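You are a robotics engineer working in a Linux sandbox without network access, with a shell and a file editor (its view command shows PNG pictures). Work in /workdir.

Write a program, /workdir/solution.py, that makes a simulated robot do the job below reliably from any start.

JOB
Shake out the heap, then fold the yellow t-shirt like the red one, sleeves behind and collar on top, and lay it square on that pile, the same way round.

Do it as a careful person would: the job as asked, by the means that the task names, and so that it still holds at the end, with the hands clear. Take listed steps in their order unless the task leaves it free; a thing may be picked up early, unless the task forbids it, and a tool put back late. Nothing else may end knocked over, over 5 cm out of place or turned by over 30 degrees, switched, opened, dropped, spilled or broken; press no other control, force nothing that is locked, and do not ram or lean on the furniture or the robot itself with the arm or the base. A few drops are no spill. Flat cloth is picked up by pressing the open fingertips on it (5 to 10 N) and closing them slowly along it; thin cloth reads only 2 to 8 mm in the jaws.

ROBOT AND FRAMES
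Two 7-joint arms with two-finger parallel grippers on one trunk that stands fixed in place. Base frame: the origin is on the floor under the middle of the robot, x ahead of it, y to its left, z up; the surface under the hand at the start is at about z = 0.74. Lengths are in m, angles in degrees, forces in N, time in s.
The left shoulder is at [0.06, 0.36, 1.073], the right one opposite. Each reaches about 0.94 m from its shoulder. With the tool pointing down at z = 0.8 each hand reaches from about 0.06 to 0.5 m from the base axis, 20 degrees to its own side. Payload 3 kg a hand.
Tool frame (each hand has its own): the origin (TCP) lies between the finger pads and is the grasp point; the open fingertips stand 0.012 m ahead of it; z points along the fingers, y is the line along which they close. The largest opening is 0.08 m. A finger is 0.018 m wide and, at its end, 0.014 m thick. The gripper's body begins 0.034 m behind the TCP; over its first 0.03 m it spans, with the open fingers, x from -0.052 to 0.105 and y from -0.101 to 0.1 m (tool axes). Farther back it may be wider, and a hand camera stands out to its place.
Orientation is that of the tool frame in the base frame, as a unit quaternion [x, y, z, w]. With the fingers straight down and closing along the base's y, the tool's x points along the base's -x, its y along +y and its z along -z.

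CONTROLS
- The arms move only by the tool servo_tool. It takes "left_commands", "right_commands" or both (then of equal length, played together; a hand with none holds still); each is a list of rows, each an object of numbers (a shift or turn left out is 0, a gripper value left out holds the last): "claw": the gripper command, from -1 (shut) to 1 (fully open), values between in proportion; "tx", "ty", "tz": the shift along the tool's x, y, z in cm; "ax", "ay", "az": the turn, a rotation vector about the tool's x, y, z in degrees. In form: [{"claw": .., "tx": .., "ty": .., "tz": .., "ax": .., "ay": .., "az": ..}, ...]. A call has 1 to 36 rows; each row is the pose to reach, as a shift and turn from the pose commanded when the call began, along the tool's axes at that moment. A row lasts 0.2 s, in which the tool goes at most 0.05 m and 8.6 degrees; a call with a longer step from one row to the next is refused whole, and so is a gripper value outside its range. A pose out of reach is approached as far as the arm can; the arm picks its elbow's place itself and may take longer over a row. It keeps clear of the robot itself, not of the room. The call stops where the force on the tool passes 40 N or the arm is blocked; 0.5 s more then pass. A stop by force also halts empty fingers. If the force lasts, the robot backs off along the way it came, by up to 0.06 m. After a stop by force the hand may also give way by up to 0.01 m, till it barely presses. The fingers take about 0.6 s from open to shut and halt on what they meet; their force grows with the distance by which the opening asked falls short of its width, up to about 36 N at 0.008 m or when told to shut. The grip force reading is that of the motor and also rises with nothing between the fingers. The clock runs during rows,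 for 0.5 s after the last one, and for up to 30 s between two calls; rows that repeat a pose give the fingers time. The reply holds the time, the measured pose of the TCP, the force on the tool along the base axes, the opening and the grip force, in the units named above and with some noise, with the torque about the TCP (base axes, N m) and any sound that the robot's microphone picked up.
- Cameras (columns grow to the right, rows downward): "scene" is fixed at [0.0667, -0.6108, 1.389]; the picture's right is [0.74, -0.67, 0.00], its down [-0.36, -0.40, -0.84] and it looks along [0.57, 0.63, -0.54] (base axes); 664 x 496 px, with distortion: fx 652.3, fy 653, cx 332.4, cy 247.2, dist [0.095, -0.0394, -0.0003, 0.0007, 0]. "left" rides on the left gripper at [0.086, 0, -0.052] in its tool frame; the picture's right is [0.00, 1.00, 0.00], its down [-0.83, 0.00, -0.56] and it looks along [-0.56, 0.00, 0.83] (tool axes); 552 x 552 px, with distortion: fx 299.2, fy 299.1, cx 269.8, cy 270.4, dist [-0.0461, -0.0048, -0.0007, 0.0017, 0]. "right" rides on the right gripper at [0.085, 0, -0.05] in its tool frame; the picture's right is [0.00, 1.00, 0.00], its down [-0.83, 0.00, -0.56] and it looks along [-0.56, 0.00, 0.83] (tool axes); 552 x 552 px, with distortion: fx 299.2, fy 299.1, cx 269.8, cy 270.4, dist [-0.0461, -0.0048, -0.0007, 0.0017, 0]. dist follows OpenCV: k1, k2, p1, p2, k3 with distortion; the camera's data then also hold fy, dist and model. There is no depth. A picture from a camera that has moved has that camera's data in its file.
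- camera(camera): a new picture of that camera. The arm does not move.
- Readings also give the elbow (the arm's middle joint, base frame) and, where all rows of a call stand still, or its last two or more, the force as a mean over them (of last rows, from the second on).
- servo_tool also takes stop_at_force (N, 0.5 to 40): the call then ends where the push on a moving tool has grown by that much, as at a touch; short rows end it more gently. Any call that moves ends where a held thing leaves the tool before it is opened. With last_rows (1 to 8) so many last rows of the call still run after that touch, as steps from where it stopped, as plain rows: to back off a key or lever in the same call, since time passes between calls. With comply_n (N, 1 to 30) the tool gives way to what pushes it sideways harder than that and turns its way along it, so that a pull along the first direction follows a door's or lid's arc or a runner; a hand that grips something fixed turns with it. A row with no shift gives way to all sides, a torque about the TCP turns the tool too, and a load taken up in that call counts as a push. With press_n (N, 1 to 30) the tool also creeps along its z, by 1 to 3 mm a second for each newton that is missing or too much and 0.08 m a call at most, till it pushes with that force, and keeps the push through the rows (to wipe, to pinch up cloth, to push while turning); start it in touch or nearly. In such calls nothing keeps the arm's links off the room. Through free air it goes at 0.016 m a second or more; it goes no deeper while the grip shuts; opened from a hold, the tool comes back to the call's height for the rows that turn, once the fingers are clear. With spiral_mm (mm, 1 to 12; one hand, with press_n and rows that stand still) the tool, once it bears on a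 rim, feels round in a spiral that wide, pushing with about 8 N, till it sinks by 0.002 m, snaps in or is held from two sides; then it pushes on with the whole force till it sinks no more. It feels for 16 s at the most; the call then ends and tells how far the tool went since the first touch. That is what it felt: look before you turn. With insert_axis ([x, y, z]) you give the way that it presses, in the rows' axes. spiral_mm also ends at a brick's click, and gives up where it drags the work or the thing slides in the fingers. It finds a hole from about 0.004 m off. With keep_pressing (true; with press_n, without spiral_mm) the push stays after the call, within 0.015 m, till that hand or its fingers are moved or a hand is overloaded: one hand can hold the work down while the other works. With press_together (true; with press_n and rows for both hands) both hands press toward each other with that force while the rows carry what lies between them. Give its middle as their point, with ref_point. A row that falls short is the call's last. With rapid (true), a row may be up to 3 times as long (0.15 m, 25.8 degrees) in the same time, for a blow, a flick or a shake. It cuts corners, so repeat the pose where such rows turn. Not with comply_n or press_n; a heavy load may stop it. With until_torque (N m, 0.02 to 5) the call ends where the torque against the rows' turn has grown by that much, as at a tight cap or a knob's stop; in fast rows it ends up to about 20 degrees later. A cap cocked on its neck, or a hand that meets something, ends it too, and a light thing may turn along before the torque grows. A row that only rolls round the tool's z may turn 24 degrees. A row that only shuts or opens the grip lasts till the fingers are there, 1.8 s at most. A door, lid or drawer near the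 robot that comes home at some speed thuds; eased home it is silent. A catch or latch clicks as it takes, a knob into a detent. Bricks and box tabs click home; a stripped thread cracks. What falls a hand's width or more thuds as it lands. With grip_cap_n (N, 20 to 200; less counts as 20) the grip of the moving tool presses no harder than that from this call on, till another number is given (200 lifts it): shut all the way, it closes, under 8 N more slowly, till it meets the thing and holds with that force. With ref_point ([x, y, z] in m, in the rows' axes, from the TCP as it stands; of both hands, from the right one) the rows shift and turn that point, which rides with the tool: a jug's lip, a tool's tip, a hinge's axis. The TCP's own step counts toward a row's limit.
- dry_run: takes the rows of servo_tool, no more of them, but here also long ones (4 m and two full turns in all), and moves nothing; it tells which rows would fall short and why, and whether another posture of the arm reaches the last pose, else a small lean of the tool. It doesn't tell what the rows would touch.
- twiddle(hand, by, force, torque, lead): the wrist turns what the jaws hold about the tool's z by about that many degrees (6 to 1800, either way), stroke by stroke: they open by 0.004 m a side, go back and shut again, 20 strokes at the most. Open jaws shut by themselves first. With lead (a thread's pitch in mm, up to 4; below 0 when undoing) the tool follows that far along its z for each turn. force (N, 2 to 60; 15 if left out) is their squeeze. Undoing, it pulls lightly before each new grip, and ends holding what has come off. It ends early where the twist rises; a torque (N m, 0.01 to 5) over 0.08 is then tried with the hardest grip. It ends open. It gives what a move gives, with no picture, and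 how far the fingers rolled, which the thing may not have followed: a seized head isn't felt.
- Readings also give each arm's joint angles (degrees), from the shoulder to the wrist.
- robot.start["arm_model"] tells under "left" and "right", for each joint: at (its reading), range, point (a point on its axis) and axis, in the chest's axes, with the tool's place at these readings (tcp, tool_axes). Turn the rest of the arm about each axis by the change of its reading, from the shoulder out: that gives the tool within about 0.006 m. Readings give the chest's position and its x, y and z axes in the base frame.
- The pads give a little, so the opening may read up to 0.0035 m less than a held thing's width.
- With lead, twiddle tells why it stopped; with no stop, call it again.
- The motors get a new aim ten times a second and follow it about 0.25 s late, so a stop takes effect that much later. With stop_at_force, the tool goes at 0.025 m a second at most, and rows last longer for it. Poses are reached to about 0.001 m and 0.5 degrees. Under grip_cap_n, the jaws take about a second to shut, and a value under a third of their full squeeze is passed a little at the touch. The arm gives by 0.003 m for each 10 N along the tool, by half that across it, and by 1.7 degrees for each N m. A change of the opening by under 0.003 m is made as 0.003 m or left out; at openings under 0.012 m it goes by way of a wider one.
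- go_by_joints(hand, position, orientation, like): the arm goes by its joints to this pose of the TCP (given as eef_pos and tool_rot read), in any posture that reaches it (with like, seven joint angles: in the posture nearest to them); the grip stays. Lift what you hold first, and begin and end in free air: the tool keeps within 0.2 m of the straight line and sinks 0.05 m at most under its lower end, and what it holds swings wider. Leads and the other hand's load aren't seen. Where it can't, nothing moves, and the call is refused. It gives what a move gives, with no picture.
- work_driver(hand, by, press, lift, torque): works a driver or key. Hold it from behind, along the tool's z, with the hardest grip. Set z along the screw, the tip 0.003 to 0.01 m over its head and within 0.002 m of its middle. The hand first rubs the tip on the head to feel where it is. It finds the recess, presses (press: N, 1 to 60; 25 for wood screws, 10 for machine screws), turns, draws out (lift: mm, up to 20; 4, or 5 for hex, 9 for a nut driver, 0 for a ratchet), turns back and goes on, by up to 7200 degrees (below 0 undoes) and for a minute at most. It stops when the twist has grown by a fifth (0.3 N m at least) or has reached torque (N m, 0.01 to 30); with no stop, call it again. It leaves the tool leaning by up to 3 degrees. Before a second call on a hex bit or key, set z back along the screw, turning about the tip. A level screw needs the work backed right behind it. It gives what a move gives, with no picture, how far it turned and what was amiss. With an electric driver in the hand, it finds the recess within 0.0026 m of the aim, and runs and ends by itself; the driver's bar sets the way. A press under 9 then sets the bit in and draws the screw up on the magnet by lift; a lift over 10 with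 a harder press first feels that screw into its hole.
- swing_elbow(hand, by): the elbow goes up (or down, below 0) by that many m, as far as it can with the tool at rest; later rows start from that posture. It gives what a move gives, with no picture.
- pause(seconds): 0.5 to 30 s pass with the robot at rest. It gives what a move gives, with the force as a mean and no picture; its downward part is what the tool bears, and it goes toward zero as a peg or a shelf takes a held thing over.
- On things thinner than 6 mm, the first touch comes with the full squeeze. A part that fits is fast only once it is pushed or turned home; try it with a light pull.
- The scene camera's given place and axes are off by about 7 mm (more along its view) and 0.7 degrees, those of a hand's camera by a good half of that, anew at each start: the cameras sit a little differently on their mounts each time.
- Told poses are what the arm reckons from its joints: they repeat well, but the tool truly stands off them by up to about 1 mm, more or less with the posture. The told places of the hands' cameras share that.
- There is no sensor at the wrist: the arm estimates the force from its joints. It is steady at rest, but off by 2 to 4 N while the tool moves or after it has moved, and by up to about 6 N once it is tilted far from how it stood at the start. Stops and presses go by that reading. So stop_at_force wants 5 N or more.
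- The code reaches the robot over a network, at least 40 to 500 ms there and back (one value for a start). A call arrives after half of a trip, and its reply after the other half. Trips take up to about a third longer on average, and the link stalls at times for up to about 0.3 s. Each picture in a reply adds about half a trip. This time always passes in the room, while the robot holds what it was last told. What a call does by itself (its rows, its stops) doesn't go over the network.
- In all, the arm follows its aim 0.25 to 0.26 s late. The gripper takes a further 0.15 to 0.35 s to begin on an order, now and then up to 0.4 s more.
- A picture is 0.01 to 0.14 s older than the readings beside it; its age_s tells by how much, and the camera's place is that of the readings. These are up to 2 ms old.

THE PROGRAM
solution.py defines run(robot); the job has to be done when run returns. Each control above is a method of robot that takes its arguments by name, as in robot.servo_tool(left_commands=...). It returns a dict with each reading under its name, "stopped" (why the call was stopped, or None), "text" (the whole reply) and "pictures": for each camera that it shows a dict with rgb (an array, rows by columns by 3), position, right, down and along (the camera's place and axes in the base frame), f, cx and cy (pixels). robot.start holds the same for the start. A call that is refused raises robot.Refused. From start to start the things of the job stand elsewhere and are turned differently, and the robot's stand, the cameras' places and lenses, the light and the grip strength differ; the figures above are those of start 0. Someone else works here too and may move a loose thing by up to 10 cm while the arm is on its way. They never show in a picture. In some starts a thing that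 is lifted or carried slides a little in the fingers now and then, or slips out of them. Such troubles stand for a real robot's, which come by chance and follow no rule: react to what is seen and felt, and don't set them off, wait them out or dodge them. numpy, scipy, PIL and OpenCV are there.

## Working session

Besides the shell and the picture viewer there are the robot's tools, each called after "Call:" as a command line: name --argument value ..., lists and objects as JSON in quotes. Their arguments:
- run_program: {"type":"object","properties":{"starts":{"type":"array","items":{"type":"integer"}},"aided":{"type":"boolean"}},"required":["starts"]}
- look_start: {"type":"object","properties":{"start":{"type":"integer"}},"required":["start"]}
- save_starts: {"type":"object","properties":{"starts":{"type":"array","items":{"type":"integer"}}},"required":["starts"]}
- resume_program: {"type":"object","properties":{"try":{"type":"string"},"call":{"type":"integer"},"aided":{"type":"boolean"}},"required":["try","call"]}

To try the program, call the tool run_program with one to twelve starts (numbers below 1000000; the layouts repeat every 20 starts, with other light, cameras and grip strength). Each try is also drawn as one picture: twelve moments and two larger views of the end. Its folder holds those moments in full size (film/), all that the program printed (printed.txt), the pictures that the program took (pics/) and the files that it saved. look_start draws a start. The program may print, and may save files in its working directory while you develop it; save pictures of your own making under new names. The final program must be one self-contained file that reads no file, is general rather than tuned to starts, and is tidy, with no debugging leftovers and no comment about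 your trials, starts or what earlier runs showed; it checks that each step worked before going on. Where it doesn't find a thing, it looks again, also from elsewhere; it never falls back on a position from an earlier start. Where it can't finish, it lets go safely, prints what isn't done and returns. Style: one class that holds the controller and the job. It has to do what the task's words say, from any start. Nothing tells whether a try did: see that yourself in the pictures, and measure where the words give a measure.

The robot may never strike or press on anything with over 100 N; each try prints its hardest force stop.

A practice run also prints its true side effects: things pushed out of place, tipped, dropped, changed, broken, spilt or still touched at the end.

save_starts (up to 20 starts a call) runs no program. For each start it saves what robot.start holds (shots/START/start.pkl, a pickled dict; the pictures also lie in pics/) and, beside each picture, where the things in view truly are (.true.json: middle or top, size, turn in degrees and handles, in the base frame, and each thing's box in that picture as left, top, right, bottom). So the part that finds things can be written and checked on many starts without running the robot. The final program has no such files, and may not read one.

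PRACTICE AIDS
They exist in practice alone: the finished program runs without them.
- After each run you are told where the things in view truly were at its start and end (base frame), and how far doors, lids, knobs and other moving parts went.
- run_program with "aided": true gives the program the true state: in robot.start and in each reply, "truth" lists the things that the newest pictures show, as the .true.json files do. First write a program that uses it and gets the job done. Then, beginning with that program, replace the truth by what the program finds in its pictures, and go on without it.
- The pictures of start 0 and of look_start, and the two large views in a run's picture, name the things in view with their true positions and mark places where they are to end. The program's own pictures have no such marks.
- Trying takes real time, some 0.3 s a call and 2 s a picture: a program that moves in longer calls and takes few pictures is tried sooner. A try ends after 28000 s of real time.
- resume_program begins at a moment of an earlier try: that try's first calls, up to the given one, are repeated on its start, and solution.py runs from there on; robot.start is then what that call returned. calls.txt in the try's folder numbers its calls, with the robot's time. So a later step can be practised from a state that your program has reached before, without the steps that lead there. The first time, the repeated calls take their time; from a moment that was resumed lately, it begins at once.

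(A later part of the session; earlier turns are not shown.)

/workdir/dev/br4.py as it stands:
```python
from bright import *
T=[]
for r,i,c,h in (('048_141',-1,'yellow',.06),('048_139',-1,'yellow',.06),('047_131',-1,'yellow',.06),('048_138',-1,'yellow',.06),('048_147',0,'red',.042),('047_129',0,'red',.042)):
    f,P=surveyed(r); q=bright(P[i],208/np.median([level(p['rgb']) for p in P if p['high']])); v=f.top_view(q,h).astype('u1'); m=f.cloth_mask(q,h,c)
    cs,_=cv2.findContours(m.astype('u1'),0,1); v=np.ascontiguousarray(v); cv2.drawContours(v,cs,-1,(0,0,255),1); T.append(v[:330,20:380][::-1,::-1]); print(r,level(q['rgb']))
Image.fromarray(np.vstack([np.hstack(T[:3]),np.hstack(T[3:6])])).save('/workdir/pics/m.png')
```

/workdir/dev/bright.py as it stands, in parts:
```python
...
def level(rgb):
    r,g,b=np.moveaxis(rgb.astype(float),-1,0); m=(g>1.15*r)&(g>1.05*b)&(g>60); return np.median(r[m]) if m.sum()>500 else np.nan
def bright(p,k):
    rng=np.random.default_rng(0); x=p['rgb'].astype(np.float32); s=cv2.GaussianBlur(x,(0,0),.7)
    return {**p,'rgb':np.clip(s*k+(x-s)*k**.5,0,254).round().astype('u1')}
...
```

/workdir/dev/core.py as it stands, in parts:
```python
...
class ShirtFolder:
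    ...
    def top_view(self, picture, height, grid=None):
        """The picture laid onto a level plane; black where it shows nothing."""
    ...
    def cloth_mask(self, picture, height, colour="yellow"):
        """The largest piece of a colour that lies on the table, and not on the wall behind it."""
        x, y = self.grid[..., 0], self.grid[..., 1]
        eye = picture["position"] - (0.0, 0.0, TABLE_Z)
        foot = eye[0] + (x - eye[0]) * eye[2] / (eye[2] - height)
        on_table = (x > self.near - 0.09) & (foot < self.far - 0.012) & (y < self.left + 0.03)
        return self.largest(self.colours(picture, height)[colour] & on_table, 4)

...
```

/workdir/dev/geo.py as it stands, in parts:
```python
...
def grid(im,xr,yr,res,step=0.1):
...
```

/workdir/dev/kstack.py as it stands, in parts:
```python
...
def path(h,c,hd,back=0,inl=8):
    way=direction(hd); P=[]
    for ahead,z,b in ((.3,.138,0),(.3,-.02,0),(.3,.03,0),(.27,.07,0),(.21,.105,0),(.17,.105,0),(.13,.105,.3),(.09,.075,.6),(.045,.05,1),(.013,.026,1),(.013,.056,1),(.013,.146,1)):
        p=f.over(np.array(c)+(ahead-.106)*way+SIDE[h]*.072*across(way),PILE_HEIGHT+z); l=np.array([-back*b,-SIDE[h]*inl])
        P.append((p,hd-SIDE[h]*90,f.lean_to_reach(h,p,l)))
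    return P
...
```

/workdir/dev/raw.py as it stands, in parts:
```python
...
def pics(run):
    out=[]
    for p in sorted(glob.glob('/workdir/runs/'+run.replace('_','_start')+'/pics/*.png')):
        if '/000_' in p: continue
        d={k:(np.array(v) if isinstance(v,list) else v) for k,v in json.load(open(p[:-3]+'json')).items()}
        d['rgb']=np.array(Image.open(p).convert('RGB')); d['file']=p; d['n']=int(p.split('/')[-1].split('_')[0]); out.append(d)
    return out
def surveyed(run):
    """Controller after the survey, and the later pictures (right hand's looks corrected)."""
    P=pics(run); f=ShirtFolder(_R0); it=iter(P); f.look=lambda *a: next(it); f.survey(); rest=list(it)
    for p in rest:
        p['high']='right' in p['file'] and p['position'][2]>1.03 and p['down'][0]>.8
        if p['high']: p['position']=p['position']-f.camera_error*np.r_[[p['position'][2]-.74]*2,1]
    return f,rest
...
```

```bash
cd /workdir; sed -n 290,480p dev/core.py
```

```text
    def seam(self, picture, line, depths, height):
        """The contrast of a dark seam that runs beside a line, between two distances to its left."""
        along = np.gradient(line, axis=0)
        normal = across(along.T).T / (np.linalg.norm(along, axis=1, keepdims=True) + 1e-9)
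        depth = np.arange(depths[0] - 0.004, depths[1] + 0.0045, 0.001)
        band = self.top_view(picture, height, line[:, None] + normal[:, None] * depth[:, None])
        overexposed = np.median(band[..., 1]) > 240
        shade = np.log(band[..., 2 if overexposed else 1] + 5)
        parts = np.array([part.mean(0) for part in np.array_split(shade, 7)])
        return float(np.median((np.minimum(parts[:, :-8], parts[:, 8:]) - parts[:, 4:-4]).max(1)))

    def table_edges(self, picture):
        """The near, left and far edge of the mat, or None."""
        mat = self.largest(self.colours(picture, 0.0)["green"], 5)
        if mat.sum() * CELL ** 2 < 0.12:
            return None
        x, y = self.grid[..., 0], self.grid[..., 1]
        columns = np.argsort(np.abs(y[0] - picture["position"][1] - 0.05) + ~mat.any(0))[:120]
        near = trim_mean(np.where(mat, x, 9.0).min(0)[columns], 0.3)
        far = trim_mean(np.where(mat, x, -9.0).max(0)[columns], 0.3)
        rows = np.argsort(np.abs(x[:, 0] - picture["position"][0] - 0.04) + (x[:, 0] < near + 0.01))[:80]
        return np.array([near, trim_mean(np.where(mat, y, -9.0).max(1)[rows], 0.3), far])

    def survey(self):
        """Find the table's edges. Seen from three places they also tell how the camera sits on its mount."""
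        for x, y in ((0.45, -0.10), (0.40, -0.05), (0.48, -0.20)):
            views = [self.look((x + dx, y + dy), 0.49, facing)
                     for dx, dy, facing in ((-0.07, 0.0, -1), (0.07, 0.0, 1), (-0.07, 0.16, 1))]
            edges = [self.table_edges(view) for view in views]
            if all(found is not None for found in edges) and np.ptp(edges, axis=0)[:2].max() < 0.04:
                break
        else:
            raise RuntimeError("the table is not in sight")
        eyes, height = np.array([view["position"][[0, 1, 0]] for view in views]), views[0]["position"][2] - TABLE_Z
        levers = height + (edges - eyes) ** 2 / height
        tilt = ((edges[1] - edges[0]) / (levers[0] + levers[1]))[[0, 1, 0]]
        (_, first, second), baseline = edges - tilt * levers, eyes[2] - eyes[1]
        stretch = np.clip((first - second) @ baseline / (baseline @ baseline), -0.03, 0.03)
        self.camera_error = np.r_[tilt[:2], stretch * height]
        self.near, self.left, self.far = first - stretch * (first - eyes[1])
        self.middle = min(self.left - 0.235, 0.0)

    def cloth_mask(self, picture, height, colour="yellow"):
        """The largest piece of a colour that lies on the table, and not on the wall behind it."""
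        x, y = self.grid[..., 0], self.grid[..., 1]
        eye = picture["position"] - (0.0, 0.0, TABLE_Z)
        foot = eye[0] + (x - eye[0]) * eye[2] / (eye[2] - height)
        on_table = (x > self.near - 0.09) & (foot < self.far - 0.012) & (y < self.left + 0.03)
        return self.largest(self.colours(picture, height)[colour] & on_table, 4)

    def see_shirt(self, height=0.005):
        """A picture of the work place and the shirt's mask in it."""
        for shift in ((0.0, 0.0), (-0.05, 0.08), (0.0, -0.3)):
            picture = self.overview(shift)
            mask = self.cloth_mask(picture, height)
            if mask.sum() * CELL ** 2 > 0.012:
                return picture, mask
        raise RuntimeError("the yellow shirt is not in sight")

    def pile_top(self):
        """The colour and the height of what lies uppermost on the pile."""
        return ("yellow", PILE_HEIGHT + PACKET_HEIGHT) if self.stacked else ("red", PILE_HEIGHT)

    def see_pile(self):
        """Measure the pile from straight above; gives the picture and the mask of its top."""
        colour, height = self.pile_top()
        elsewhere = [(self.near + 0.17, self.middle - y) for y in (0.45, 0.1, 0.65)]
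        point = self.pile[0] if self.pile else elsewhere.pop(0)
        for _ in range(6):
            picture = self.look(point, 0.36)
            mask = self.cloth_mask(picture, height, colour)
            if mask.sum() * CELL ** 2 > 0.005:
                top = self.oblong(mask)
                if norm(top["centre"] - point) < 0.09 and 0.17 < top["length"] < 0.3:
                    self.pile = (top["centre"], top["heading"])
                    self.pile_size = self.pile_size or (top["length"], float(np.median(top["limits"].sum(1))))
                    return picture, mask
                point = top["centre"]
            elif elsewhere:
                point = elsewhere.pop(0)
        raise RuntimeError("the pile is not in sight")

    def has_moved(self, hand, mask, colour, height, point, radius):
        """Whether the hand's camera shows the place round a point otherwise than the mask has it.

        A mask that has come out the same again after such a doubt is trusted.
        """
        if self.doubted is not None and (mask & self.doubted).sum() > 0.85 * (mask | self.doubted).sum():
            self.doubted = None
            return False
        masks = self.colours(self.picture(hand), height)
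        seen = (np.linalg.norm(self.grid - point, axis=-1) < radius) & (masks[colour] | masks["green"])
        moved = seen.sum() > 100 and (masks[colour] == mask)[seen].mean() < 0.75
        self.doubted = mask if moved else None
        return moved

    def corners(self, mask):
        """Convex corners of the outline, each with its place, its way inward and its sharpness from 0 to 1."""
        rim = self.outline(mask)
        arms = [np.roll(rim, shift, 0) - rim for shift in (12, -12)]
        inward = sum(arm / (np.linalg.norm(arm, axis=1, keepdims=True) + 1e-9) for arm in arms) / 2
        convex = (across(arms[1].T).T * arms[0]).sum(1) > 0
        sharp = np.linalg.norm(inward, axis=1) * convex
        found = []
        for i in np.argsort(-sharp):
            if sharp[i] > 0.25 and all(norm(rim[i] - other["at"]) > 0.03 for other in found):
                found.append(dict(at=rim[i], inward=unit(inward[i]), sharp=float(sharp[i]), index=i))
        return found or [dict(at=rim[0], inward=unit(rim.mean(0) - rim[0]), sharp=0.0, index=0)]

    def find_hem(self, picture, mask, corners):
        """The two corners between which a straight edge with the hem's stitching runs, or None."""
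        rim = self.outline(mask)
        best, hem = 0.05, None
        for a in corners:
            for b in corners:
                edge = np.roll(rim, -a["index"], 0)[:(b["index"] - a["index"]) % len(rim) + 1]
                chord = b["at"] - a["at"]
                if 0.25 < norm(chord) < 0.36 and np.abs((edge - a["at"]) @ across(unit(chord))).max() < 0.03:
                    line = gaussian_filter1d(edge, 4, axis=0, mode="nearest")[10:-10]
                    score = self.seam(picture, line, (0.008, 0.023), 0.005) * min(a["sharp"], b["sharp"], 0.6) / 0.6
                    if score > best:
                        best, hem = score, [a, b]
        return hem

    def neck_points(self, mask, origin, axis):
        """The two ends of the collar, which stand out at the end of the mask that the axis points away from."""
        rim = self.outline(mask)
        along, aside = (rim - origin) @ axis, (rim - origin) @ across(axis)
        return [rim[np.argmin(np.where(np.abs(aside - 0.05 * side) < 0.035, along, np.inf))] for side in (1, -1)]

    def flat_shirt(self, mask):
        """Neck, axis and length of a shirt that lies flat in the work place with its collar near, or None."""
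        points = self.grid[mask]
        body = points[np.abs(points[:, 0] - points[:, 0].max() + 0.07) < 0.03].mean(0)
        neck = np.array([points[:, 0].min(), points[points[:, 0] < points[:, 0].min() + 0.06, 1].mean()])
        neck = np.mean(self.neck_points(mask, neck, unit(body - neck)), axis=0)
        axis = unit(body - neck)
        length = float(np.percentile((points - neck) @ axis, 99.5))
        body = self.sides(mask, neck, axis, np.linspace(0.22, length - 0.03, 6)) * [-1, 1]
        sleeves = self.sides(mask, neck, axis, np.linspace(0.09, 0.16, 4)) * [-1, 1]
        collar = self.sides(mask, neck, axis, [0.012]) * [-1, 1]
        flat = (0.405 < length < 0.46 and np.abs(body - 0.158).max() < 0.017 and collar.max() < 0.11
                and sleeves.min() > 0.145 and sleeves.max() < 0.27)
        placed = abs(heading(axis)) < 8 and abs(neck[1] - self.middle) < 0.05 and -0.012 < neck[0] - self.near < 0.045
        return dict(neck=neck, axis=axis, length=length) if flat and placed else None

    def neckline(self, picture, neck, axis, height, play=0.005):
        """The contrast of the deep front neckline below a collar, up to play aside; the axis points down the shirt."""
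        cos, sin = direction(np.linspace(-55, 55, 70))
        arc = neck + np.outer(0.06 * sin, across(axis)) - np.outer(0.065 * (1 - cos), axis)
        return max(self.seam(picture, arc + depth * axis + aside * across(axis), (-0.004, 0.004), height)
                   for depth in np.arange(0.056, 0.081, 0.004) for aside in np.linspace(-play, play, 7))

    # ---------------------------------------------------------------- gripping

    def pinch(self, grips, mask, opening, thickness=0.005):
        """Press the open fingertips on the cloth and shut them; tells whether all hands hold it.

        A grip has at, yaw, lean and draw, the way that the jaws' middle goes while they shut.
        """
        claw = self.claw(opening)
        centre = np.mean([grip["at"] for grip in grips.values()], axis=0)
        ways = {h: [self.rest(h)] for h in HANDS}
        for hand, grip in grips.items():
            apart = 0.03 * unit(grip["at"] - centre)
            ways[hand] = [dict(at=self.over(grip["at"] + apart, 0.18), yaw=grip["yaw"], lean=grip["lean"], claw=claw),
                          dict(at=self.over(grip["at"], thickness + 0.07)),
                          dict(at=self.over(grip["at"], thickness + 0.025))]
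        self.go(ways)
        hand = next(iter(grips))
        if self.has_moved(hand, mask, "yellow", thickness, grips[hand]["at"], 0.045):
            self.go({h: [dict(at=self.place(h) + [0, 0, 0.1])] for h in grips})
            return False
        touch = {h: [dict(at=self.over(grip["at"], thickness + 0.0125))] for h, grip in grips.items()}
        self.move(touch, step=0.01, settle=0)
        commands = {}
        for hand, grip in grips.items():
            draw = Rotation.from_quat(self.state[hand + "_tool_rot"]).inv().apply([*grip["draw"], 0.0]) * 100.0
            commands[hand + "_commands"] = [dict(claw=claw)] * 8 + [
                dict(claw=claw + (SHUT - claw) * min(1.0, (i + 1) / 5), az=0.3 * (-1) ** i,
                     tx=draw[0] * min(1.0, i / 5) + 0.03 * (-1) ** i, ty=draw[1] * min(1.0, i / 5)) for i in range(8)]
        self.state.update(self.robot.servo_tool(**commands, press_n=8))
        if all(self.holds(h) for h in grips):
            return True
        self.let_go(grips)
        return False

    @staticmethod
    def edge_grip(edge, inward, inset, opening, yaw, lean=(0.0, 0.0)):
        """A grip whose inner finger stays put while the outer one sweeps the cloth's edge up to it."""
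        return dict(at=edge + inward * (inset - opening / 2), yaw=yaw, lean=lean, draw=inward * (opening / 2 - 0.002))
```

```bash
cd /workdir; sed -n 480,655p dev/core.py; cat dev/raw.py; diff dev/core8.py dev/core.py
```

```text
        return dict(at=edge + inward * (inset - opening / 2), yaw=yaw, lean=lean, draw=inward * (opening / 2 - 0.002))

    def let_go(self, hands, wipe=(0.0, 0.0), opening=0.034, unhook=False):
        """Open the fingers, stroke the cloth's edge down along the plane vector wipe, and rise.

        To unhook, the fingertips turn toward each other as they rise, out of any fold that lies round them.
        """
        path = ((0, 0.001, 0), (0, 0.002, 0), (0, 0.003, 0), (0.5, 0.003, 0), (1, 0.007, 0),
                (1, 0.03, 0.5), (1, 0.06, 1), (1, 0.12, 1))
        ways = {h: [] for h in hands}
        for share, rise, inward in path:
            for hand in hands:
                shift, lean = share * np.asarray(wipe), self.lean[hand]
                if unhook:
                    shift = shift + (0.0, -0.016 * inward * SIDE[hand])
                    lean = lean + (13.0 * share, -15.0 * inward * SIDE[hand])
                ways[hand].append(dict(at=self.place(hand) + [*shift, rise], lean=lean, claw=self.claw(opening)))
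        if not self.move(ways, step=0.049, settle=0):
            self.back_off(hands)

    def put_down(self):
        """Lower whatever the fingers are shut on to the table, clear of its edges, and let it go."""
        hands = [h for h in HANDS if self.state[h + "_finger_gap"] < 0.02]
        if hands:
            ways = {}
            for hand in hands:
                x, y, z = self.place(hand)
                spot = (np.clip(x, self.near + 0.2, self.near + 0.4), np.clip(y, self.middle - 0.2, self.middle + 0.17))
                ways[hand] = [dict(at=[*spot, max(z, TABLE_Z + 0.15)]), dict(at=self.over(spot, 0.08), lean=(0, 0))]
            self.move(ways, step=0.048)
            self.let_go(hands)

    # --------------------------------------------------------------- spreading

    def carry(self, hands, stations, span, **options):
        """Move the hands as the ends of a level line through stations: its middle, height and heading."""
        return self.move({h: [dict(at=self.over((x, y) + SIDE[h] * span / 2 * direction(line), height),
                                   yaw=line - 90.0 - SIDE[h] * 90.0, lean=(0, 0))
                              for x, y, height, line in stations] for h in hands}, **options)

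    def pull_taut(self, station, widest):
        """Part the hands till the cloth between them pulls; gives the span at which it just hangs straight."""
        free = self.carry(HANDS, [station], widest, step=0.01, settle=0, stop_at_force=6)
        return norm(self.place("left") - self.place("right")) - (0.0 if free else 0.012)

    def spread(self, points, mask, lay):
        """Take the cloth at a point for each hand, pull it taut, shake it and lay it down dragging.

        Held by the hem it is laid "outward" or, after a quarter turn, "sideways"; held anywhere else, "inward".
        Gives where the held corners came to lie, or None.
        """
        hands = list(points)
        chord = points["left"] - points["right"] if len(hands) == 2 else np.array([0.0, 0.3])
        line, span = wrap(heading(chord), 90.0), norm(chord)
        opening = 0.04
        grips = {h: dict(at=points[h], yaw=line - 90.0 - SIDE[h] * 90.0, lean=(0, 0), draw=(0, 0)) for h in hands}
        if lay != "inward":
            inward = across(unit(chord)) * np.sign((self.grid[mask].mean(0) - points["left"]) @ across(chord))
            opening = 0.031
            grips = {h: self.edge_grip(points[h] - 0.0156 * inward, inward, 0.026, opening, grips[h]["yaw"])
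                     for h in hands}
        self.get_ready(left=ELBOW_UP, right=ELBOW_UP if lay == "inward" and span > 0.24 else ELBOW_OUT)
        if not self.pinch(grips, mask, opening):
            return None
        x, y = self.near + 0.2, self.middle
        start = np.mean([points[h] - SIDE[h] * chord / 2 for h in hands], axis=0)
        lift = np.linspace([*start, 0.12, line], [x, y, 0.43, 90.0], 4)
        ok = self.carry(hands, lift, span - 0.005, step=0.08, settle=0)
        if ok and len(hands) == 2:
            span = self.pull_taut((x, y, 0.43, 90.0), 0.5 if lay == "inward" else 0.305)
        shake = [(x, y, z, 90.0) for z in (0.51, 0.40, 0.51, 0.40, 0.45)]
        ok = ok and self.carry(hands, shake, span, step=0.14, settle=0)
        if lay == "inward":
            wipe, y = (0.0, 0.0), min(y, self.left - 0.03 - span / 2)
            stations = [(self.near + ahead, y, z, 90.0)
                        for ahead, z in ((0.40, 0.43), (0.39, 0.37), (0.12, 0.07), (0.06, 0.03))]
        elif lay == "outward":
            wipe, first = (0.03, 0.0), max(self.near - 0.06, 0.23)
            stations = [(first, y, 0.41, 90.0), (first, y, 0.33, 90.0),
                        (self.near + 0.322, y, 0.07, 90.0), (self.near + 0.422, y, 0.024, 90.0)]
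        else:
            wipe, x = (0.0, 0.03), min(self.near + 0.24, 0.56)
            stations = [*np.linspace([x, y, 0.45, 90.0], [x, -0.21, 0.42, 180.0], 4),
                        (x, -0.08, 0.08, 180.0), (x, 0.0, 0.024, 180.0)]
        if not (ok and self.carry(hands, stations, span, step=0.07)):
            self.put_down()
            return None
        released = [self.place(h)[:2] + wipe for h in hands]
        self.let_go(hands, wipe, 0.04)
        return released

    def can_take(self, hand, point):
        inside = self.near + 0.012 < point[0] < self.far - 0.1
        clear = point[1] > self.middle - (0.24 if point[0] > self.near + 0.25 else 0.36)
        return inside and clear and self.lean_to_reach(hand, self.over(point, 0.014), most=18) is not None

    def arms_pass(self, points):
        """Whether each hand keeps to its own side of the other arm."""
        for hand, other in (HANDS, HANDS[::-1]):
            arm, offset = points[other] - self.shoulder[other][:2], points[hand] - self.shoulder[other][:2]
            if offset @ arm < arm @ arm and SIDE[hand] * offset @ across(unit(arm)) < 0.07:
                return False
        chord = points["left"] - points["right"]
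        return norm(chord) > (0.16 if chord[1] > 0.11 else 0.25)

    def share_out(self, pair, inset, line=90.0):
        """Give each hand one of two corners, the left one that farther along line if it can; None if out of reach."""
        spots = [corner["at"] + inset * corner["inward"] for corner in pair]
        spots.sort(key=lambda at: -at @ direction(line))
        for hands in (HANDS, HANDS[::-1]):
            points = {h: spots[hands.index(h)] for h in HANDS}
            if self.arms_pass(points) and all(self.can_take(h, at) for h, at in points.items()):
                return points
        return None

    def guess_grips(self, corners, inset, released, both):
        """Corners that are likely to open the cloth: far apart, and one or both far from where it was held last."""
        def promise(pair):
            hung = (min if both else max)(abs(corner["at"][0] - released[0][0]) for corner in pair) if released else 0.0
            return norm(pair[0]["at"] - pair[1]["at"]) + 0.05 * sum(corner["sharp"] for corner in pair) + 2.0 * hung

        pairs = sorted(((a, b) for i, a in enumerate(corners) for b in corners[:i]), key=promise, reverse=True)
        return next(filter(None, (self.share_out(pair, inset) for pair in pairs[:4])), None)

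    def single_grip(self, mask, corners, inset):
        """The most outlying corner that a hand can take, or else the cloth's nearest part."""
        points = self.grid[mask]
        centre = points.mean(0)
        spots = [corner["at"] + inset * corner["inward"] for corner in corners]
        spots.sort(key=lambda at: -norm(at - centre))
        spots.append(points[np.argmin(np.linalg.norm(points - (self.near + 0.2, self.middle), axis=1))])
        for at in spots:
            hand = "left" if at[1] > self.middle else "right"
            if self.can_take(hand, at):
                return {hand: at}
        raise RuntimeError("the yellow shirt is out of reach")

    def lay_flat(self):
        """Spread the shirt till it lies flat on its front, the collar toward the robot."""
        lays, released, misses, turned = ["inward"], None, 0, False
        for _ in range(20):
            picture, mask = self.see_shirt()
            shirt = self.flat_shirt(mask)
            if shirt:
                neck = shirt["neck"] + 0.05 * shirt["axis"]
                if self.neckline(self.look(neck, 0.26), shirt["neck"], shirt["axis"], 0.005) < 0.033:
                    return {**shirt, "turned": turned}
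                released = [shirt["neck"] + shirt["length"] * shirt["axis"] + side * across(shirt["axis"])
                            for side in (0.16, -0.16)]
            corners = self.corners(mask)
            hem = None if lays[-2:] == ["outward"] * 2 and not shirt else self.find_hem(picture, mask, corners)
            if not hem and (shirt or lays[-1] == "sideways"):
                hem = [max(corners, key=lambda corner: 0.03 * corner["sharp"] - norm(corner["at"] - at))
                       for at in released]
                if max(norm(corner["at"] - at) for corner, at in zip(hem, released)) > 0.07:
                    hem = None
            inset = 0.022 + 0.008 * min(misses, 2)
            points = hem and self.share_out(hem, inset, 0.0 if lays[-1] == "sideways" else 90.0)
            lay = "inward" if not points else "sideways" if shirt else "outward"
            points = points or self.guess_grips(corners, inset, released, both=lays[-1] == "outward")
            if not points or misses > 2:
                points, lay = self.single_grip(mask, corners, inset), "inward"
            try:
                result = self.spread(points, mask, lay)
            except RuntimeError:
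                result = None
            if result:
                lays.append(lay)
                released, misses, turned = result, 0, lay == "sideways" or turned and lay == "outward"
            else:
                misses += 1
        raise RuntimeError("the shirt does not come to lie flat")

    # ----------------------------------------------------------------- folding

    def flap(self, folds, mask, inset, rise, end, lean=0.0, thickness=0.005):
"""Pictures of a run without the logging wrap."""
import sys,json; sys.path.insert(0,'/workdir/dev')
from off import *
def pics(run):
    out=[]
    for p in sorted(glob.glob('/workdir/runs/'+run.replace('_','_start')+'/pics/*.png')):
        if '/000_' in p: continue
        d={k:(np.array(v) if isinstance(v,list) else v) for k,v in json.load(open(p[:-3]+'json')).items()}
        d['rgb']=np.array(Image.open(p).convert('RGB')); d['file']=p; d['n']=int(p.split('/')[-1].split('_')[0]); out.append(d)
    return out
def surveyed(run):
    """Controller after the survey, and the later pictures (right hand's looks corrected)."""
    P=pics(run); f=ShirtFolder(_R0); it=iter(P); f.look=lambda *a: next(it); f.survey(); rest=list(it)
    for p in rest:
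        p['high']='right' in p['file'] and p['position'][2]>1.03 and p['down'][0]>.8
        if p['high']: p['position']=p['position']-f.camera_error*np.r_[[p['position'][2]-.74]*2,1]
    return f,rest
import off; _R0=off._R
23a24
> ELBOW_AJAR = [-90, 25, 106, 142, -32, 50, -51]
63c64,65
<         self.near = self.far = self.left = self.middle = None
---
>         self.near = self.far = self.left = None             # the table's edges
>         self.middle = 0.0                                   # y of the work place
179c181
<         """Free arms that are stuck at the robot's body: each hand goes ahead, outward and up."""
---
>         """Free arms that are stuck at the robot's body: each hand goes ahead and up."""
181,182c183,184
<             way = np.array([1.0, 0.2 * SIDE[hand], 1.2])
<             self.move({hand: [dict(at=self.place(hand) + distance * way) for distance in (0.02, 0.08)]}, step=0.03)
---
>             away = [dict(at=self.place(hand) + (ahead, 0.0, up)) for ahead, up in ((0.02, 0.013), (0.09, 0.1))]
>             self.move({hand: away}, step=0.03)
187c189,191
<         self.go({h: [pose] for h, pose in ready.items()})
---
>         stuck = not self.move({h: [pose] for h, pose in ready.items()})
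>         if stuck:
>             self.back_off(postures)
189,190c193,197
<             if np.abs(np.subtract(self.state[hand + "_joint angles"], joints)).max() > 15:
<                 orientation = self.attitude(ready[hand]["yaw"], (0, 0)).as_quat().tolist()
---
>             if self.place(hand)[2] < TABLE_Z + 0.14:
>                 raise RuntimeError("an arm is stuck")
>             if stuck or np.abs(np.subtract(self.state[hand + "_joint angles"], joints)).max() > 8:
>                 self.yaw[hand], self.lean[hand] = ready[hand]["yaw"], np.zeros(2)
>                 orientation = self.attitude(self.yaw[hand], self.lean[hand]).as_quat().tolist()
207c214,215
<             self.go(ways)
---
>             self.get_ready(left=ELBOW_UP, right=ELBOW_UP)
>             self.go({**ways, "right": [view]})
230c238,241
<         """Top-down masks of the green mat and of yellow and red cloth."""
---
>         """Top-down masks of the green mat and of yellow and red cloth.
> 
>         Overexposed cloth looks paler. Pale yellow counts only in the work place, as the bare wood beside it is alike.
>         """
232a244,245
>         pale_yellow = (g > 235) & (b < 0.75 * g) & (self.grid[..., 1] > self.middle - 0.4)
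>         pale_red = (r > 245) & (g < 0.8 * r) & (b > 0.76 * g) & (b < g)
234,235c247,248
<                     yellow=lit & (r > 0.97 * g) & ((g - b > 0.39 * r) | (g > 235) & (b < 0.75 * g)),
<                     red=lit & (g < 0.55 * r) & (b > 0.6 * g) & (b < 0.7 * r))
---
>                     yellow=lit & (r > 0.97 * g) & ((g - b > 0.41 * r) | pale_yellow),
>                     red=lit & (g < 0.55 * r) & (b > 0.6 * g) & (b < 0.7 * r) | pale_red)
282c295,297
<         shade = np.log(self.top_view(picture, height, line[:, None] + normal[:, None] * depth[:, None])[..., 1] + 5)
---
>         band = self.top_view(picture, height, line[:, None] + normal[:, None] * depth[:, None])
>         overexposed = np.median(band[..., 1]) > 240
>         shade = np.log(band[..., 2 if overexposed else 1] + 5)
749,750c764,765
<         self.go({"right": [dict(at=self.place("right") + 0.02 * back + [0, 0, 0.01]),
<                            dict(at=self.place("right") + 0.03 * back + [0, 0, 0.15])]}, step=0.048, settle=0)
---
>         self.move({"right": [dict(at=self.place("right") + 0.02 * back + [0, 0, 0.01]),
>                              dict(at=self.place("right") + 0.03 * back + [0, 0, 0.15])]}, step=0.048, settle=0)
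768,769c783,785
<         goal = packet["centre"] - (packet["length"] / 2 + 0.165) * direction(packet["heading"])
<         self.slide_pile(np.array([max(goal[0], self.near + 0.055), goal[1]]), packet["heading"], 0.022, -0.22)
---
>         angle = float(np.clip(packet["heading"], -2.0, 3.0))
>         goal = packet["centre"] - (packet["length"] / 2 + 0.165) * direction(angle)
>         self.slide_pile(np.array([max(goal[0], self.near + 0.055), goal[1]]), angle, 0.022, -0.22)
781c797
<             self.get_ready(left=ELBOW_UP, right=ELBOW_OUT)
---
>             self.get_ready(left=ELBOW_UP, right=ELBOW_AJAR)
810c826
<         self.go({h: [above(h, 0.022, 0.04), above(h, 0.013, 0.026)] for h in HANDS}, step=0.02)
---
>         self.move({h: [above(h, 0.022, 0.04), above(h, 0.013, 0.026)] for h in HANDS}, step=0.02)
```

```bash
cd /workdir/dev; python - <<'E'
s=open('core.py').read()
old=s[s.index('        """Top-down masks of the green mat and of yellow and red cloth.'):s.index('    @staticmethod\n    def largest')]
new='''        """Top-down masks of the green mat and of yellow and red cloth.

        Overexposed cloth looks paler. Pale yellow counts only over the mat, as the bare wood beside it is alike.
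        """
        r, g, b = np.moveaxis(cv2.GaussianBlur(self.top_view(picture, height), (0, 0), 0.6) + 1.0, -1, 0)
        lit = r + g + b > 60
        green = lit & (g > 1.1 * r) & (g > 0.9 * b)
        mat = np.zeros(green.shape, np.uint8)
        if green.any():
            cells = np.argwhere(cv2.morphologyEx(green.astype(np.uint8), cv2.MORPH_OPEN, np.ones((4, 4), np.uint8)))
            cv2.fillConvexPoly(mat, cv2.convexHull(cells[:, ::-1].astype(np.int32)), 1)
        pale_yellow = (g > 235) & (b < 0.75 * g) & (mat > 0)
        pale_red = (r > 245) & (b < g) & ((g < 0.8 * r) & (b > 0.76 * g) | (g < 0.68 * r) & (b > 0.6 * g))
        return dict(green=green, yellow=lit & (r > 0.97 * g) & ((g - b > 0.39 * r) | pale_yellow),
                    red=lit & (g < 0.55 * r) & (b > 0.6 * g) & (b < 0.7 * r) | pale_red)

'''
open('core_try.py','w').write(s.replace(old,new))
E
python - <<'E'
import sys; sys.path.insert(0,'/workdir/dev')
from raw import *
P=pics('048_143'); print(len(P)); 
T=[p['rgb'] for p in P[:6]]
Image.fromarray(np.vstack([np.hstack(T[:3]),np.hstack(T[3:6])])).save('/workdir/pics/m.png')
E
cat off.py
```

```text
54
"""Offline helpers: a controller without a robot and the pictures of a run."""
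import sys,glob,pickle,numpy as np
from PIL import Image
sys.path.insert(0,'/workdir/dev')
from core import *
class _R: start=pickle.load(open('/workdir/shots/0/start.pkl','rb'))
def ctl(run=None):
    f=ShirtFolder(_R); f.near,f.far,f.left=.26,.83,.3
    if run:
        l=[l for p in ['/workdir/runs/'+run.replace('_','_start')+'/log.txt']+sorted(glob.glob('/workdir/runs/*_start'+run.split('_')[1]+'/log.txt'))[::-1] for l in open(p) if '= survey' in l][0]
        f.near,f.far,f.left,t=eval(l.split('survey')[1]); f.camera_error=np.array(t)
    f.middle=min(f.left-.235,0); return f
def shots(run):
    tilt=ctl(run).camera_error if run>='023' else 0; run='/workdir/runs/'+run.replace('_','_start')
    S=pickle.load(open(run+'/shots.pkl','rb')); F=[p for p in sorted(glob.glob(run+'/pics/*.png')) if '/000_' not in p]
    for s,p in zip(S,F):
        s['file']=p; s['pic']={k:(np.array(v) if isinstance(v,list) else v) for k,v in s['pic'].items()}; s['pic']['rgb']=np.array(Image.open(p).convert('RGB'))
        if 'look' in s['who'] and 'survey' not in s['who']: s['pic']['position']=s['pic']['position']-tilt*np.r_[[s['pic']['position'][2]-.74]*2,1]
        s['shirt']=next((o for o in s['truth'] or [] if 'yellow' in o['name']),None)
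    return S
```

View /workdir/pics/m.png

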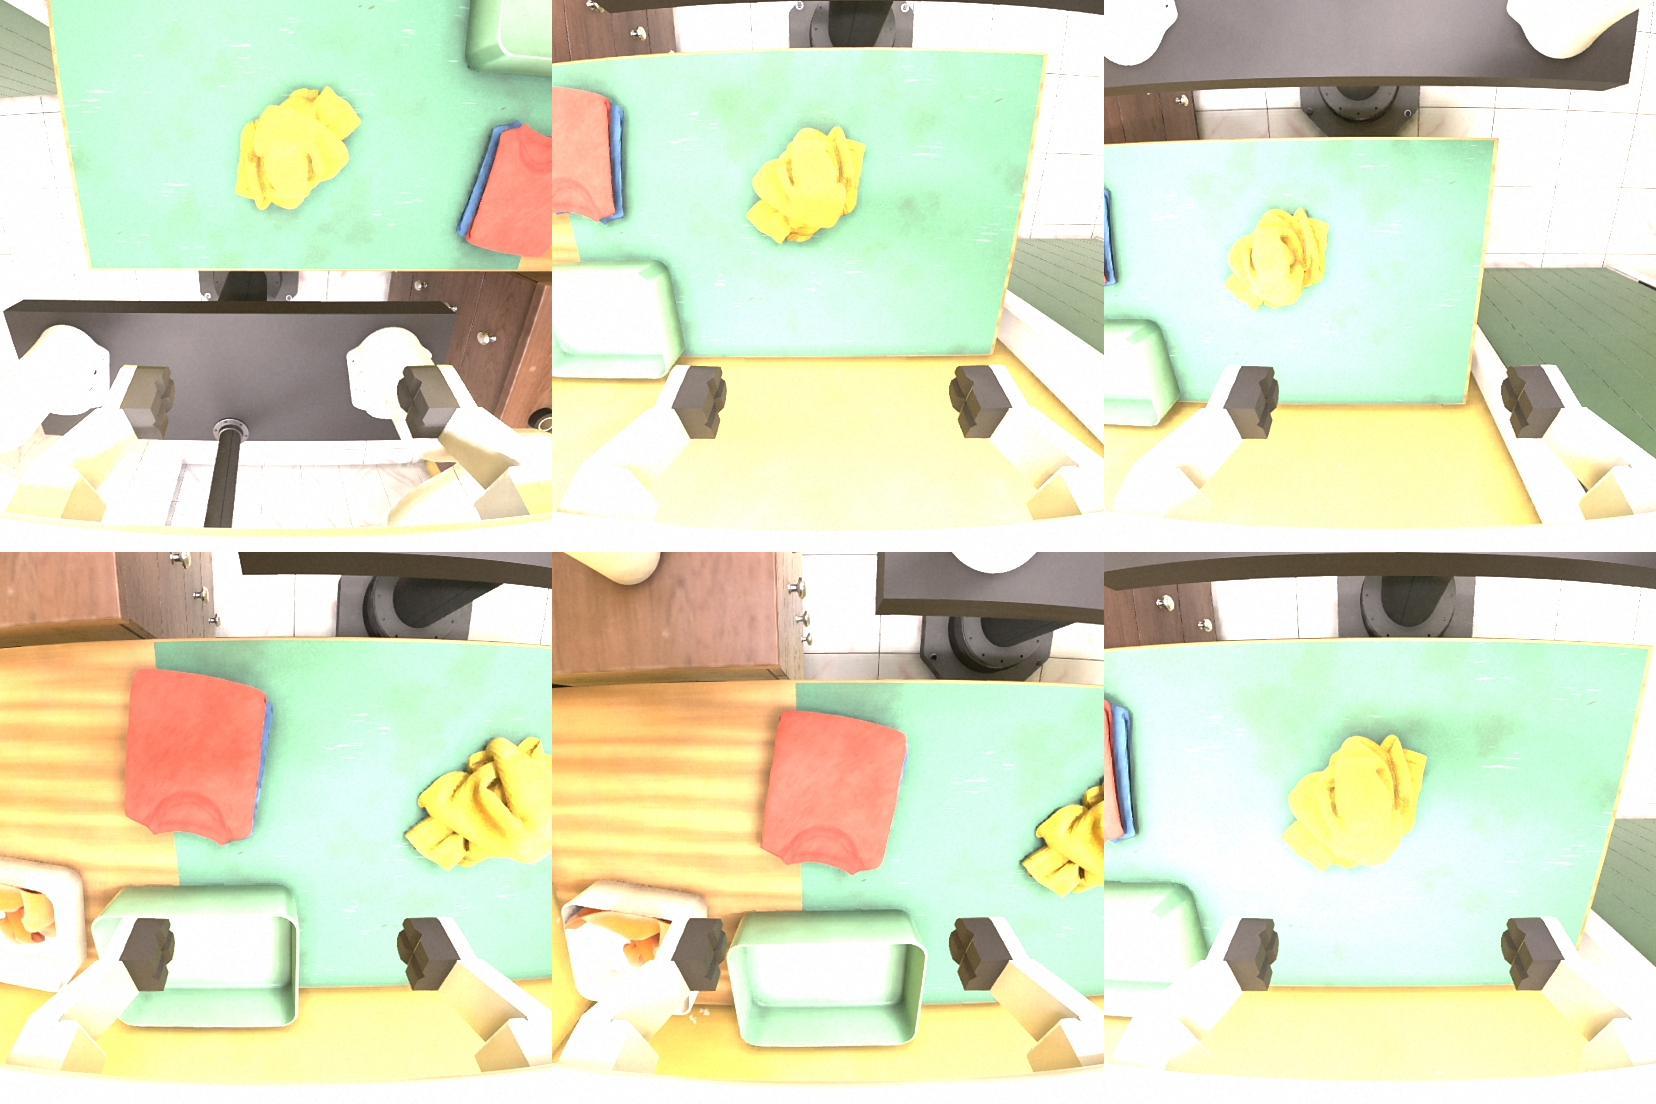

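```bash
cd /workdir/dev; python - <<'E'
from bright import *
f,P=surveyed('048_143')
q=lambda a:np.percentile(a,[.5,5,50,95,99.5]).round(2)
seen=set()
for p in P[:10]:
    v=cv2.GaussianBlur(f.top_view(p,.0),(0,0),.6)+1; r,g,b=np.moveaxis(v,-1,0); x,y=f.grid[...,0],f.grid[...,1]
    wood=(x>.3)&(x<.58)&(y<-.68)&(y>-.85)&(r>50)
    print(p['position'].round(2),level(p['rgb']))
    if wood.sum()>100: print('  wood g',q(g[wood]),'b',q(b[wood]),'(g-b)/r',q(((g-b)/r)[wood]))
    m=(np.hypot(x-.5,y+.05)<.05)&(r>50)
    if m.sum()>100: print('  yellow g',q(g[m]),'b',q(b[m]),'(g-b)/r',q(((g-b)/r)[m]))
for r_,i,c,h in (('048_141',-1,'yellow',.06),('048_139',-1,'yellow',.06),('047_131',-1,'yellow',.06),('048_138',-1,'yellow',.06)):
    f,P=surveyed(r_); p=bright(P[i],208/np.median([level(p['rgb']) for p in P if p['high']]))
    m=cv2.erode(f.cloth_mask(P[i],h).astype('u1'),np.ones((5,5),'u1'))>0
    v=cv2.GaussianBlur(f.top_view(p,h),(0,0),.6)+1; r,g,b=np.moveaxis(v,-1,0); x,y=f.grid[...,0],f.grid[...,1]
    lost=m&(g-b<.39*r); print(r_,level(p['rgb']),'lost',lost.sum(),m.sum())
    if lost.sum()>10: print('  lost g',q(g[lost]),'b',q(b[lost]))
    wood=(x>.33)&(x<.55)&(y<f.grid[m][:,1].min()-.02)&(y<f.left-.85)&(r>50)
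    if wood.sum()>100: print('  wood g',q(g[wood]),'b',q(b[wood]),'(g-b)/r',q(((g-b)/r)[wood]))
E
```

```text
[ 0.36 -0.45  1.18] 207.0
  wood g [181.39 199.89 231.26 255.58 255.99] b [113.82 122.35 144.21 175.25 187.31] (g-b)/r [0.26 0.28 0.33 0.37 0.39]
  yellow g [116.06 201.71 255.28 255.97 256.  ] b [ 37.57  74.1  140.7  174.85 187.99] (g-b)/r [0.26 0.32 0.44 0.59 0.61]
[ 0.31 -0.57  1.18] 207.0
  wood g [178.42 189.5  236.55 255.81 255.99] b [110.09 117.25 153.23 178.09 184.22] (g-b)/r [0.25 0.28 0.32 0.36 0.38]
[ 0.36 -0.1   1.18] 205.0
  yellow g [178.   231.16 255.18 255.97 256.  ] b [ 81.14  98.48 157.66 255.59 255.97] (g-b)/r [-0.   -0.    0.38  0.54  0.57]
[ 0.36 -0.65  1.18] 209.0
  wood g [185.76 205.06 238.46 255.76 256.  ] b [117.57 128.31 157.8  181.4  188.79] (g-b)/r [0.24 0.27 0.31 0.36 0.37]
[ 0.36 -0.65  1.18] 209.0
  wood g [183.34 204.91 238.43 255.72 255.99] b [118.42 128.58 157.73 181.7  188.96] (g-b)/r [0.25 0.27 0.31 0.36 0.37]
[ 0.36 -0.65  1.18] 210.0
  wood g [183.9  206.99 241.74 255.8  255.99] b [119.36 129.73 159.89 184.04 192.02] (g-b)/r [0.24 0.27 0.31 0.36 0.37]
[ 0.45 -0.1   1.3 ] 203.0
  yellow g [192.81 236.04 255.17 255.97 256.  ] b [ 82.55 105.79 208.1  239.42 241.53] (g-b)/r [0.07 0.07 0.23 0.55 0.58]
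[ 0.45 -0.1   1.31] 199.0
  yellow g [179.68 208.05 247.61 255.89 256.  ] b [ 80.26  90.33 138.1  205.8  214.14] (g-b)/r [0.21 0.24 0.45 0.58 0.62]
[0.3  0.05 1.31] 207.0
  yellow g [199.13 222.36 255.08 255.99 256.  ] b [ 79.45  92.61 160.8  255.86 256.  ] (g-b)/r [-0.   -0.    0.38  0.55  0.58]
[ 0.36 -0.45  1.18] 205.0
  wood g [178.96 194.97 225.35 255.33 255.97] b [113.43 119.43 140.42 171.29 184.01] (g-b)/r [0.25 0.28 0.33 0.37 0.38]
  yellow g [ 96.62 195.65 255.14 255.97 256.  ] b [ 28.75  71.89 139.54 174.84 193.9 ] (g-b)/r [0.24 0.31 0.45 0.6  0.61]
048_141 180.0 lost 2196 9599
  lost g [255. 255. 255. 255. 255.] b [155.7  156.57 167.83 201.93 216.84]
  wood g [ 97.05 165.03 207.35 250.08 255.  ] b [ 51.13  85.26 112.2  146.56 164.37] (g-b)/r [0.29 0.32 0.37 0.41 0.43]
048_139 194.0 lost 987 8384
  lost g [254.97 255.   255.   255.   255.  ] b [155.63 156.32 164.58 179.27 191.22]
  wood g [162.06 177.73 221.34 254.99 255.  ] b [ 89.24 100.01 131.3  161.56 178.49] (g-b)/r [0.27 0.3  0.35 0.4  0.42]
047_131 189.0 lost 375 9089
  lost g [254.98 255.   255.   255.   255.  ] b [155.6  155.9  160.1  176.36 189.89]
  wood g [188.28 199.53 236.4  255.   255.  ] b [104.08 111.22 138.78 177.9  186.87] (g-b)/r [0.27 0.3  0.37 0.42 0.43]
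048_138 188.0 lost 331 8334
  lost g [255. 255. 255. 255. 255.] b [155.6  156.   160.66 176.25 185.93]
  wood g [163.13 174.35 224.87 255.   255.  ] b [ 90.37  98.25 138.19 178.79 187.48] (g-b)/r [0.26 0.29 0.33 0.37 0.39]
```

```bash
cd /workdir/dev; rm core_try.py; python - <<'E'
s=open('core.py').read()
s=s.replace('''Pale yellow counts only in the work place, as the bare wood beside it is alike.''','''Pale yellow counts only over the mat, as the bare wood beside it is alike.''')
s=s.replace('''(self.grid[..., 1] > self.middle - 0.4)''','''(self.grid[..., 1] > self.middle - 0.5)''')
s=s.replace('''pale_red = (r > 245) & (g < 0.8 * r) & (b > 0.76 * g) & (b < g)''','''pale_red = (r > 245) & (b < g) & ((g < 0.8 * r) & (b > 0.76 * g) | (g < 0.66 * r) & (b > 0.66 * g))''')
s=s.replace('g - b > 0.41 * r','g - b > 0.39 * r')
s=s.replace('''        overexposed = np.median(band[..., 1]) > 240
        shade = np.log(band[..., 2 if overexposed else 1] + 5)
''','''        overexposed = np.median(band[..., 1]) > 240
        shade = np.log(band[..., 2] + 60 if overexposed else band[..., 1] + 5)
''')
open('core.py','w').write(s)
E
(python br4.py; cp ../pics/m.png ../pics/m2.png) & timeout 560 python br3.py; wait
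```

```text
124 | red 0 1 | mask% 0.0 2.0 | neck 16 16 0/25 | end 0 2 | collar 123 123 0/121 | hem | 000 | 111 | 111 | 111 | 000 | 000
048_141 180.0
048_139 194.0
047_131 189.0
048_138 188.0
048_147 204.0
047_129 198.0
125 | red 0 2 | mask% 0.0 1.7 | neck 113 113 5/102 | neck 10 10 0/15 | end 0 1 | collar 127 127 0/123 | hem | 000 | 111 | 111 | 111 | 111 | 111
126 | red 0 2 | mask% 0.0 1.3 | neck 13 13 0/20 | end 0 2 | collar 87 87 0/85 | hem | 000 | 111 | 111 | 111 | 000 | 000
127 | red 0 3 | mask% 0.0 3.8 | neck 101 101 0/92 | neck 12 12 0/11 | end 0 3 | collar 88 88 0/95 | hem | 000 | 111 | 111 | 000 | 001 | 111
128 | red 0 3 | mask% 0.0 1.7 | neck 82 82 1/61 | neck 18 18 0/27 | end 0 2 | collar 134 134 0/127 | hem | 000 | 111 | 111 | 111 | 000 | 000
129 | red 0 3 | mask% 0.0 1.4 | neck 9 9 0/13 | end 0 3 | collar 103 103 0/109 | hem | 000 | 111 | 111 | 111 | 000 | 000
130 | red 0 3 | mask% 0.0 2.2 | neck 95 95 0/83 | neck 10 10 0/15 | neck 72 72 1/80 | neck 12 12 0/16 | end 0 1 | collar 69 69 0/63 | hem | 000 | 111 | 000 | 001 | 111 | 111
131 | red 0 1 | mask% 0.0 1.6 | neck 96 96 0/82 | neck 13 13 0/15 | end 0 3 | collar 102 102 0/98 | hem | 000 | 111 | 001 | 111 | 000 | 000
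132 | red 0 2 | mask% 0.0 1.3 | neck 105 105 0/94 | neck 10 10 0/11 | end 0 0 | collar 124 124 5/119 | hem | 000 | 111 | 001 | 111 | 000 | 000
133 | red 0 2 | mask% 0.0 2.1 | neck 14 14 0/15 | end 0 2 | collar 122 122 5/128 | hem | 000 | 111 | 111 | 111 | 000 | 000
134 | red 0 0 | mask% 0.0 1.3 | neck 9 9 0/10 | neck 16 16 0/20 | end 0 5 | collar 69 69 0/77 | hem | 000 | 111 | 111 | 111 | 000 | 000
137 | red 0 3 | mask% 0.0 1.3 | neck 13 13 0/15 | end 0 3 | collar 109 109 0/92 | hem | 000 | 111 | 001 | 011 | 000 | 000
135 | red 0 2 | mask% 0.0 1.8 | neck 17 17 0/13 | neck 14 14 0/14 | end 0 4 | collar 95 95 0/101 | hem | 000 | 000 | 111 | 000 | 000 | 000
136 | red 0 1 | mask% 0.0 3.3 | neck 74 74 43/58 | neck 16 16 0/22 | end 0 2 | collar 135 135 19/130 | hem | 000 | 111 | 000 | 111 | 111 | 001
138 | red 0 2 | mask% 0.0 2.4 | neck 95 95 4/77 | neck 13 13 0/12 | end 0 3 | collar 107 107 0/92 | hem | 000 | 111 | 111 | 001 | 000 | 000
139 | red 0 3 | mask% 0.0 1.4 | neck 75 75 3/60 | neck 15 15 0/22 | end 0 16 | collar 112 112 0/107 | hem | 000 | 111 | 001 | 001 | 111 | 111
140 | red 0 2 | mask% 0.0 1.5 | neck 15 15 0/21 | end 0 4 | collar 123 123 0/119 | hem | 000 | 111 | 111 | 111 | 000 | 000
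141 | red 0 2 | mask% 0.0 1.4 | neck 13 13 0/23 | end 0 5 | collar 134 134 0/135 | hem | 000 | 111 | 111 | 111 | 000 | 000
142 | red 0 1 | mask% 0.0 1.7 | neck 19 19 0/21 | end 0 2 | collar 139 139 0/152 | hem | 000 | 111 | 111 | 111 | 000 | 000
144 | red 0 2 | mask% 0.0 1.8 | neck 13 13 0/16 | end 0 2 | collar 132 132 0/133 | hem | 000 | 111 | 111 | 111 | 000 | 000
145 | red 0 4 | mask% 0.0 1.2 | neck 114 114 0/93 | neck 15 15 0/15 | hem | 000 | 111 | 111 | 111 | 111 | 111
146 | red 0 0 | mask% 0.0 1.4 | neck 12 12 0/13 | end 0 2 | collar 120 120 0/123 | hem | 000 | 111 | 111 | 111 | 000 | 000
147 | red 0 1 | mask% 0.0 1.4 | neck 120 120 0/123 | neck 19 19 0/18 | end 0 1 | collar 127 127 4/114 | hem | 000 | 111 | 111 | 001 | 111 | 111
```

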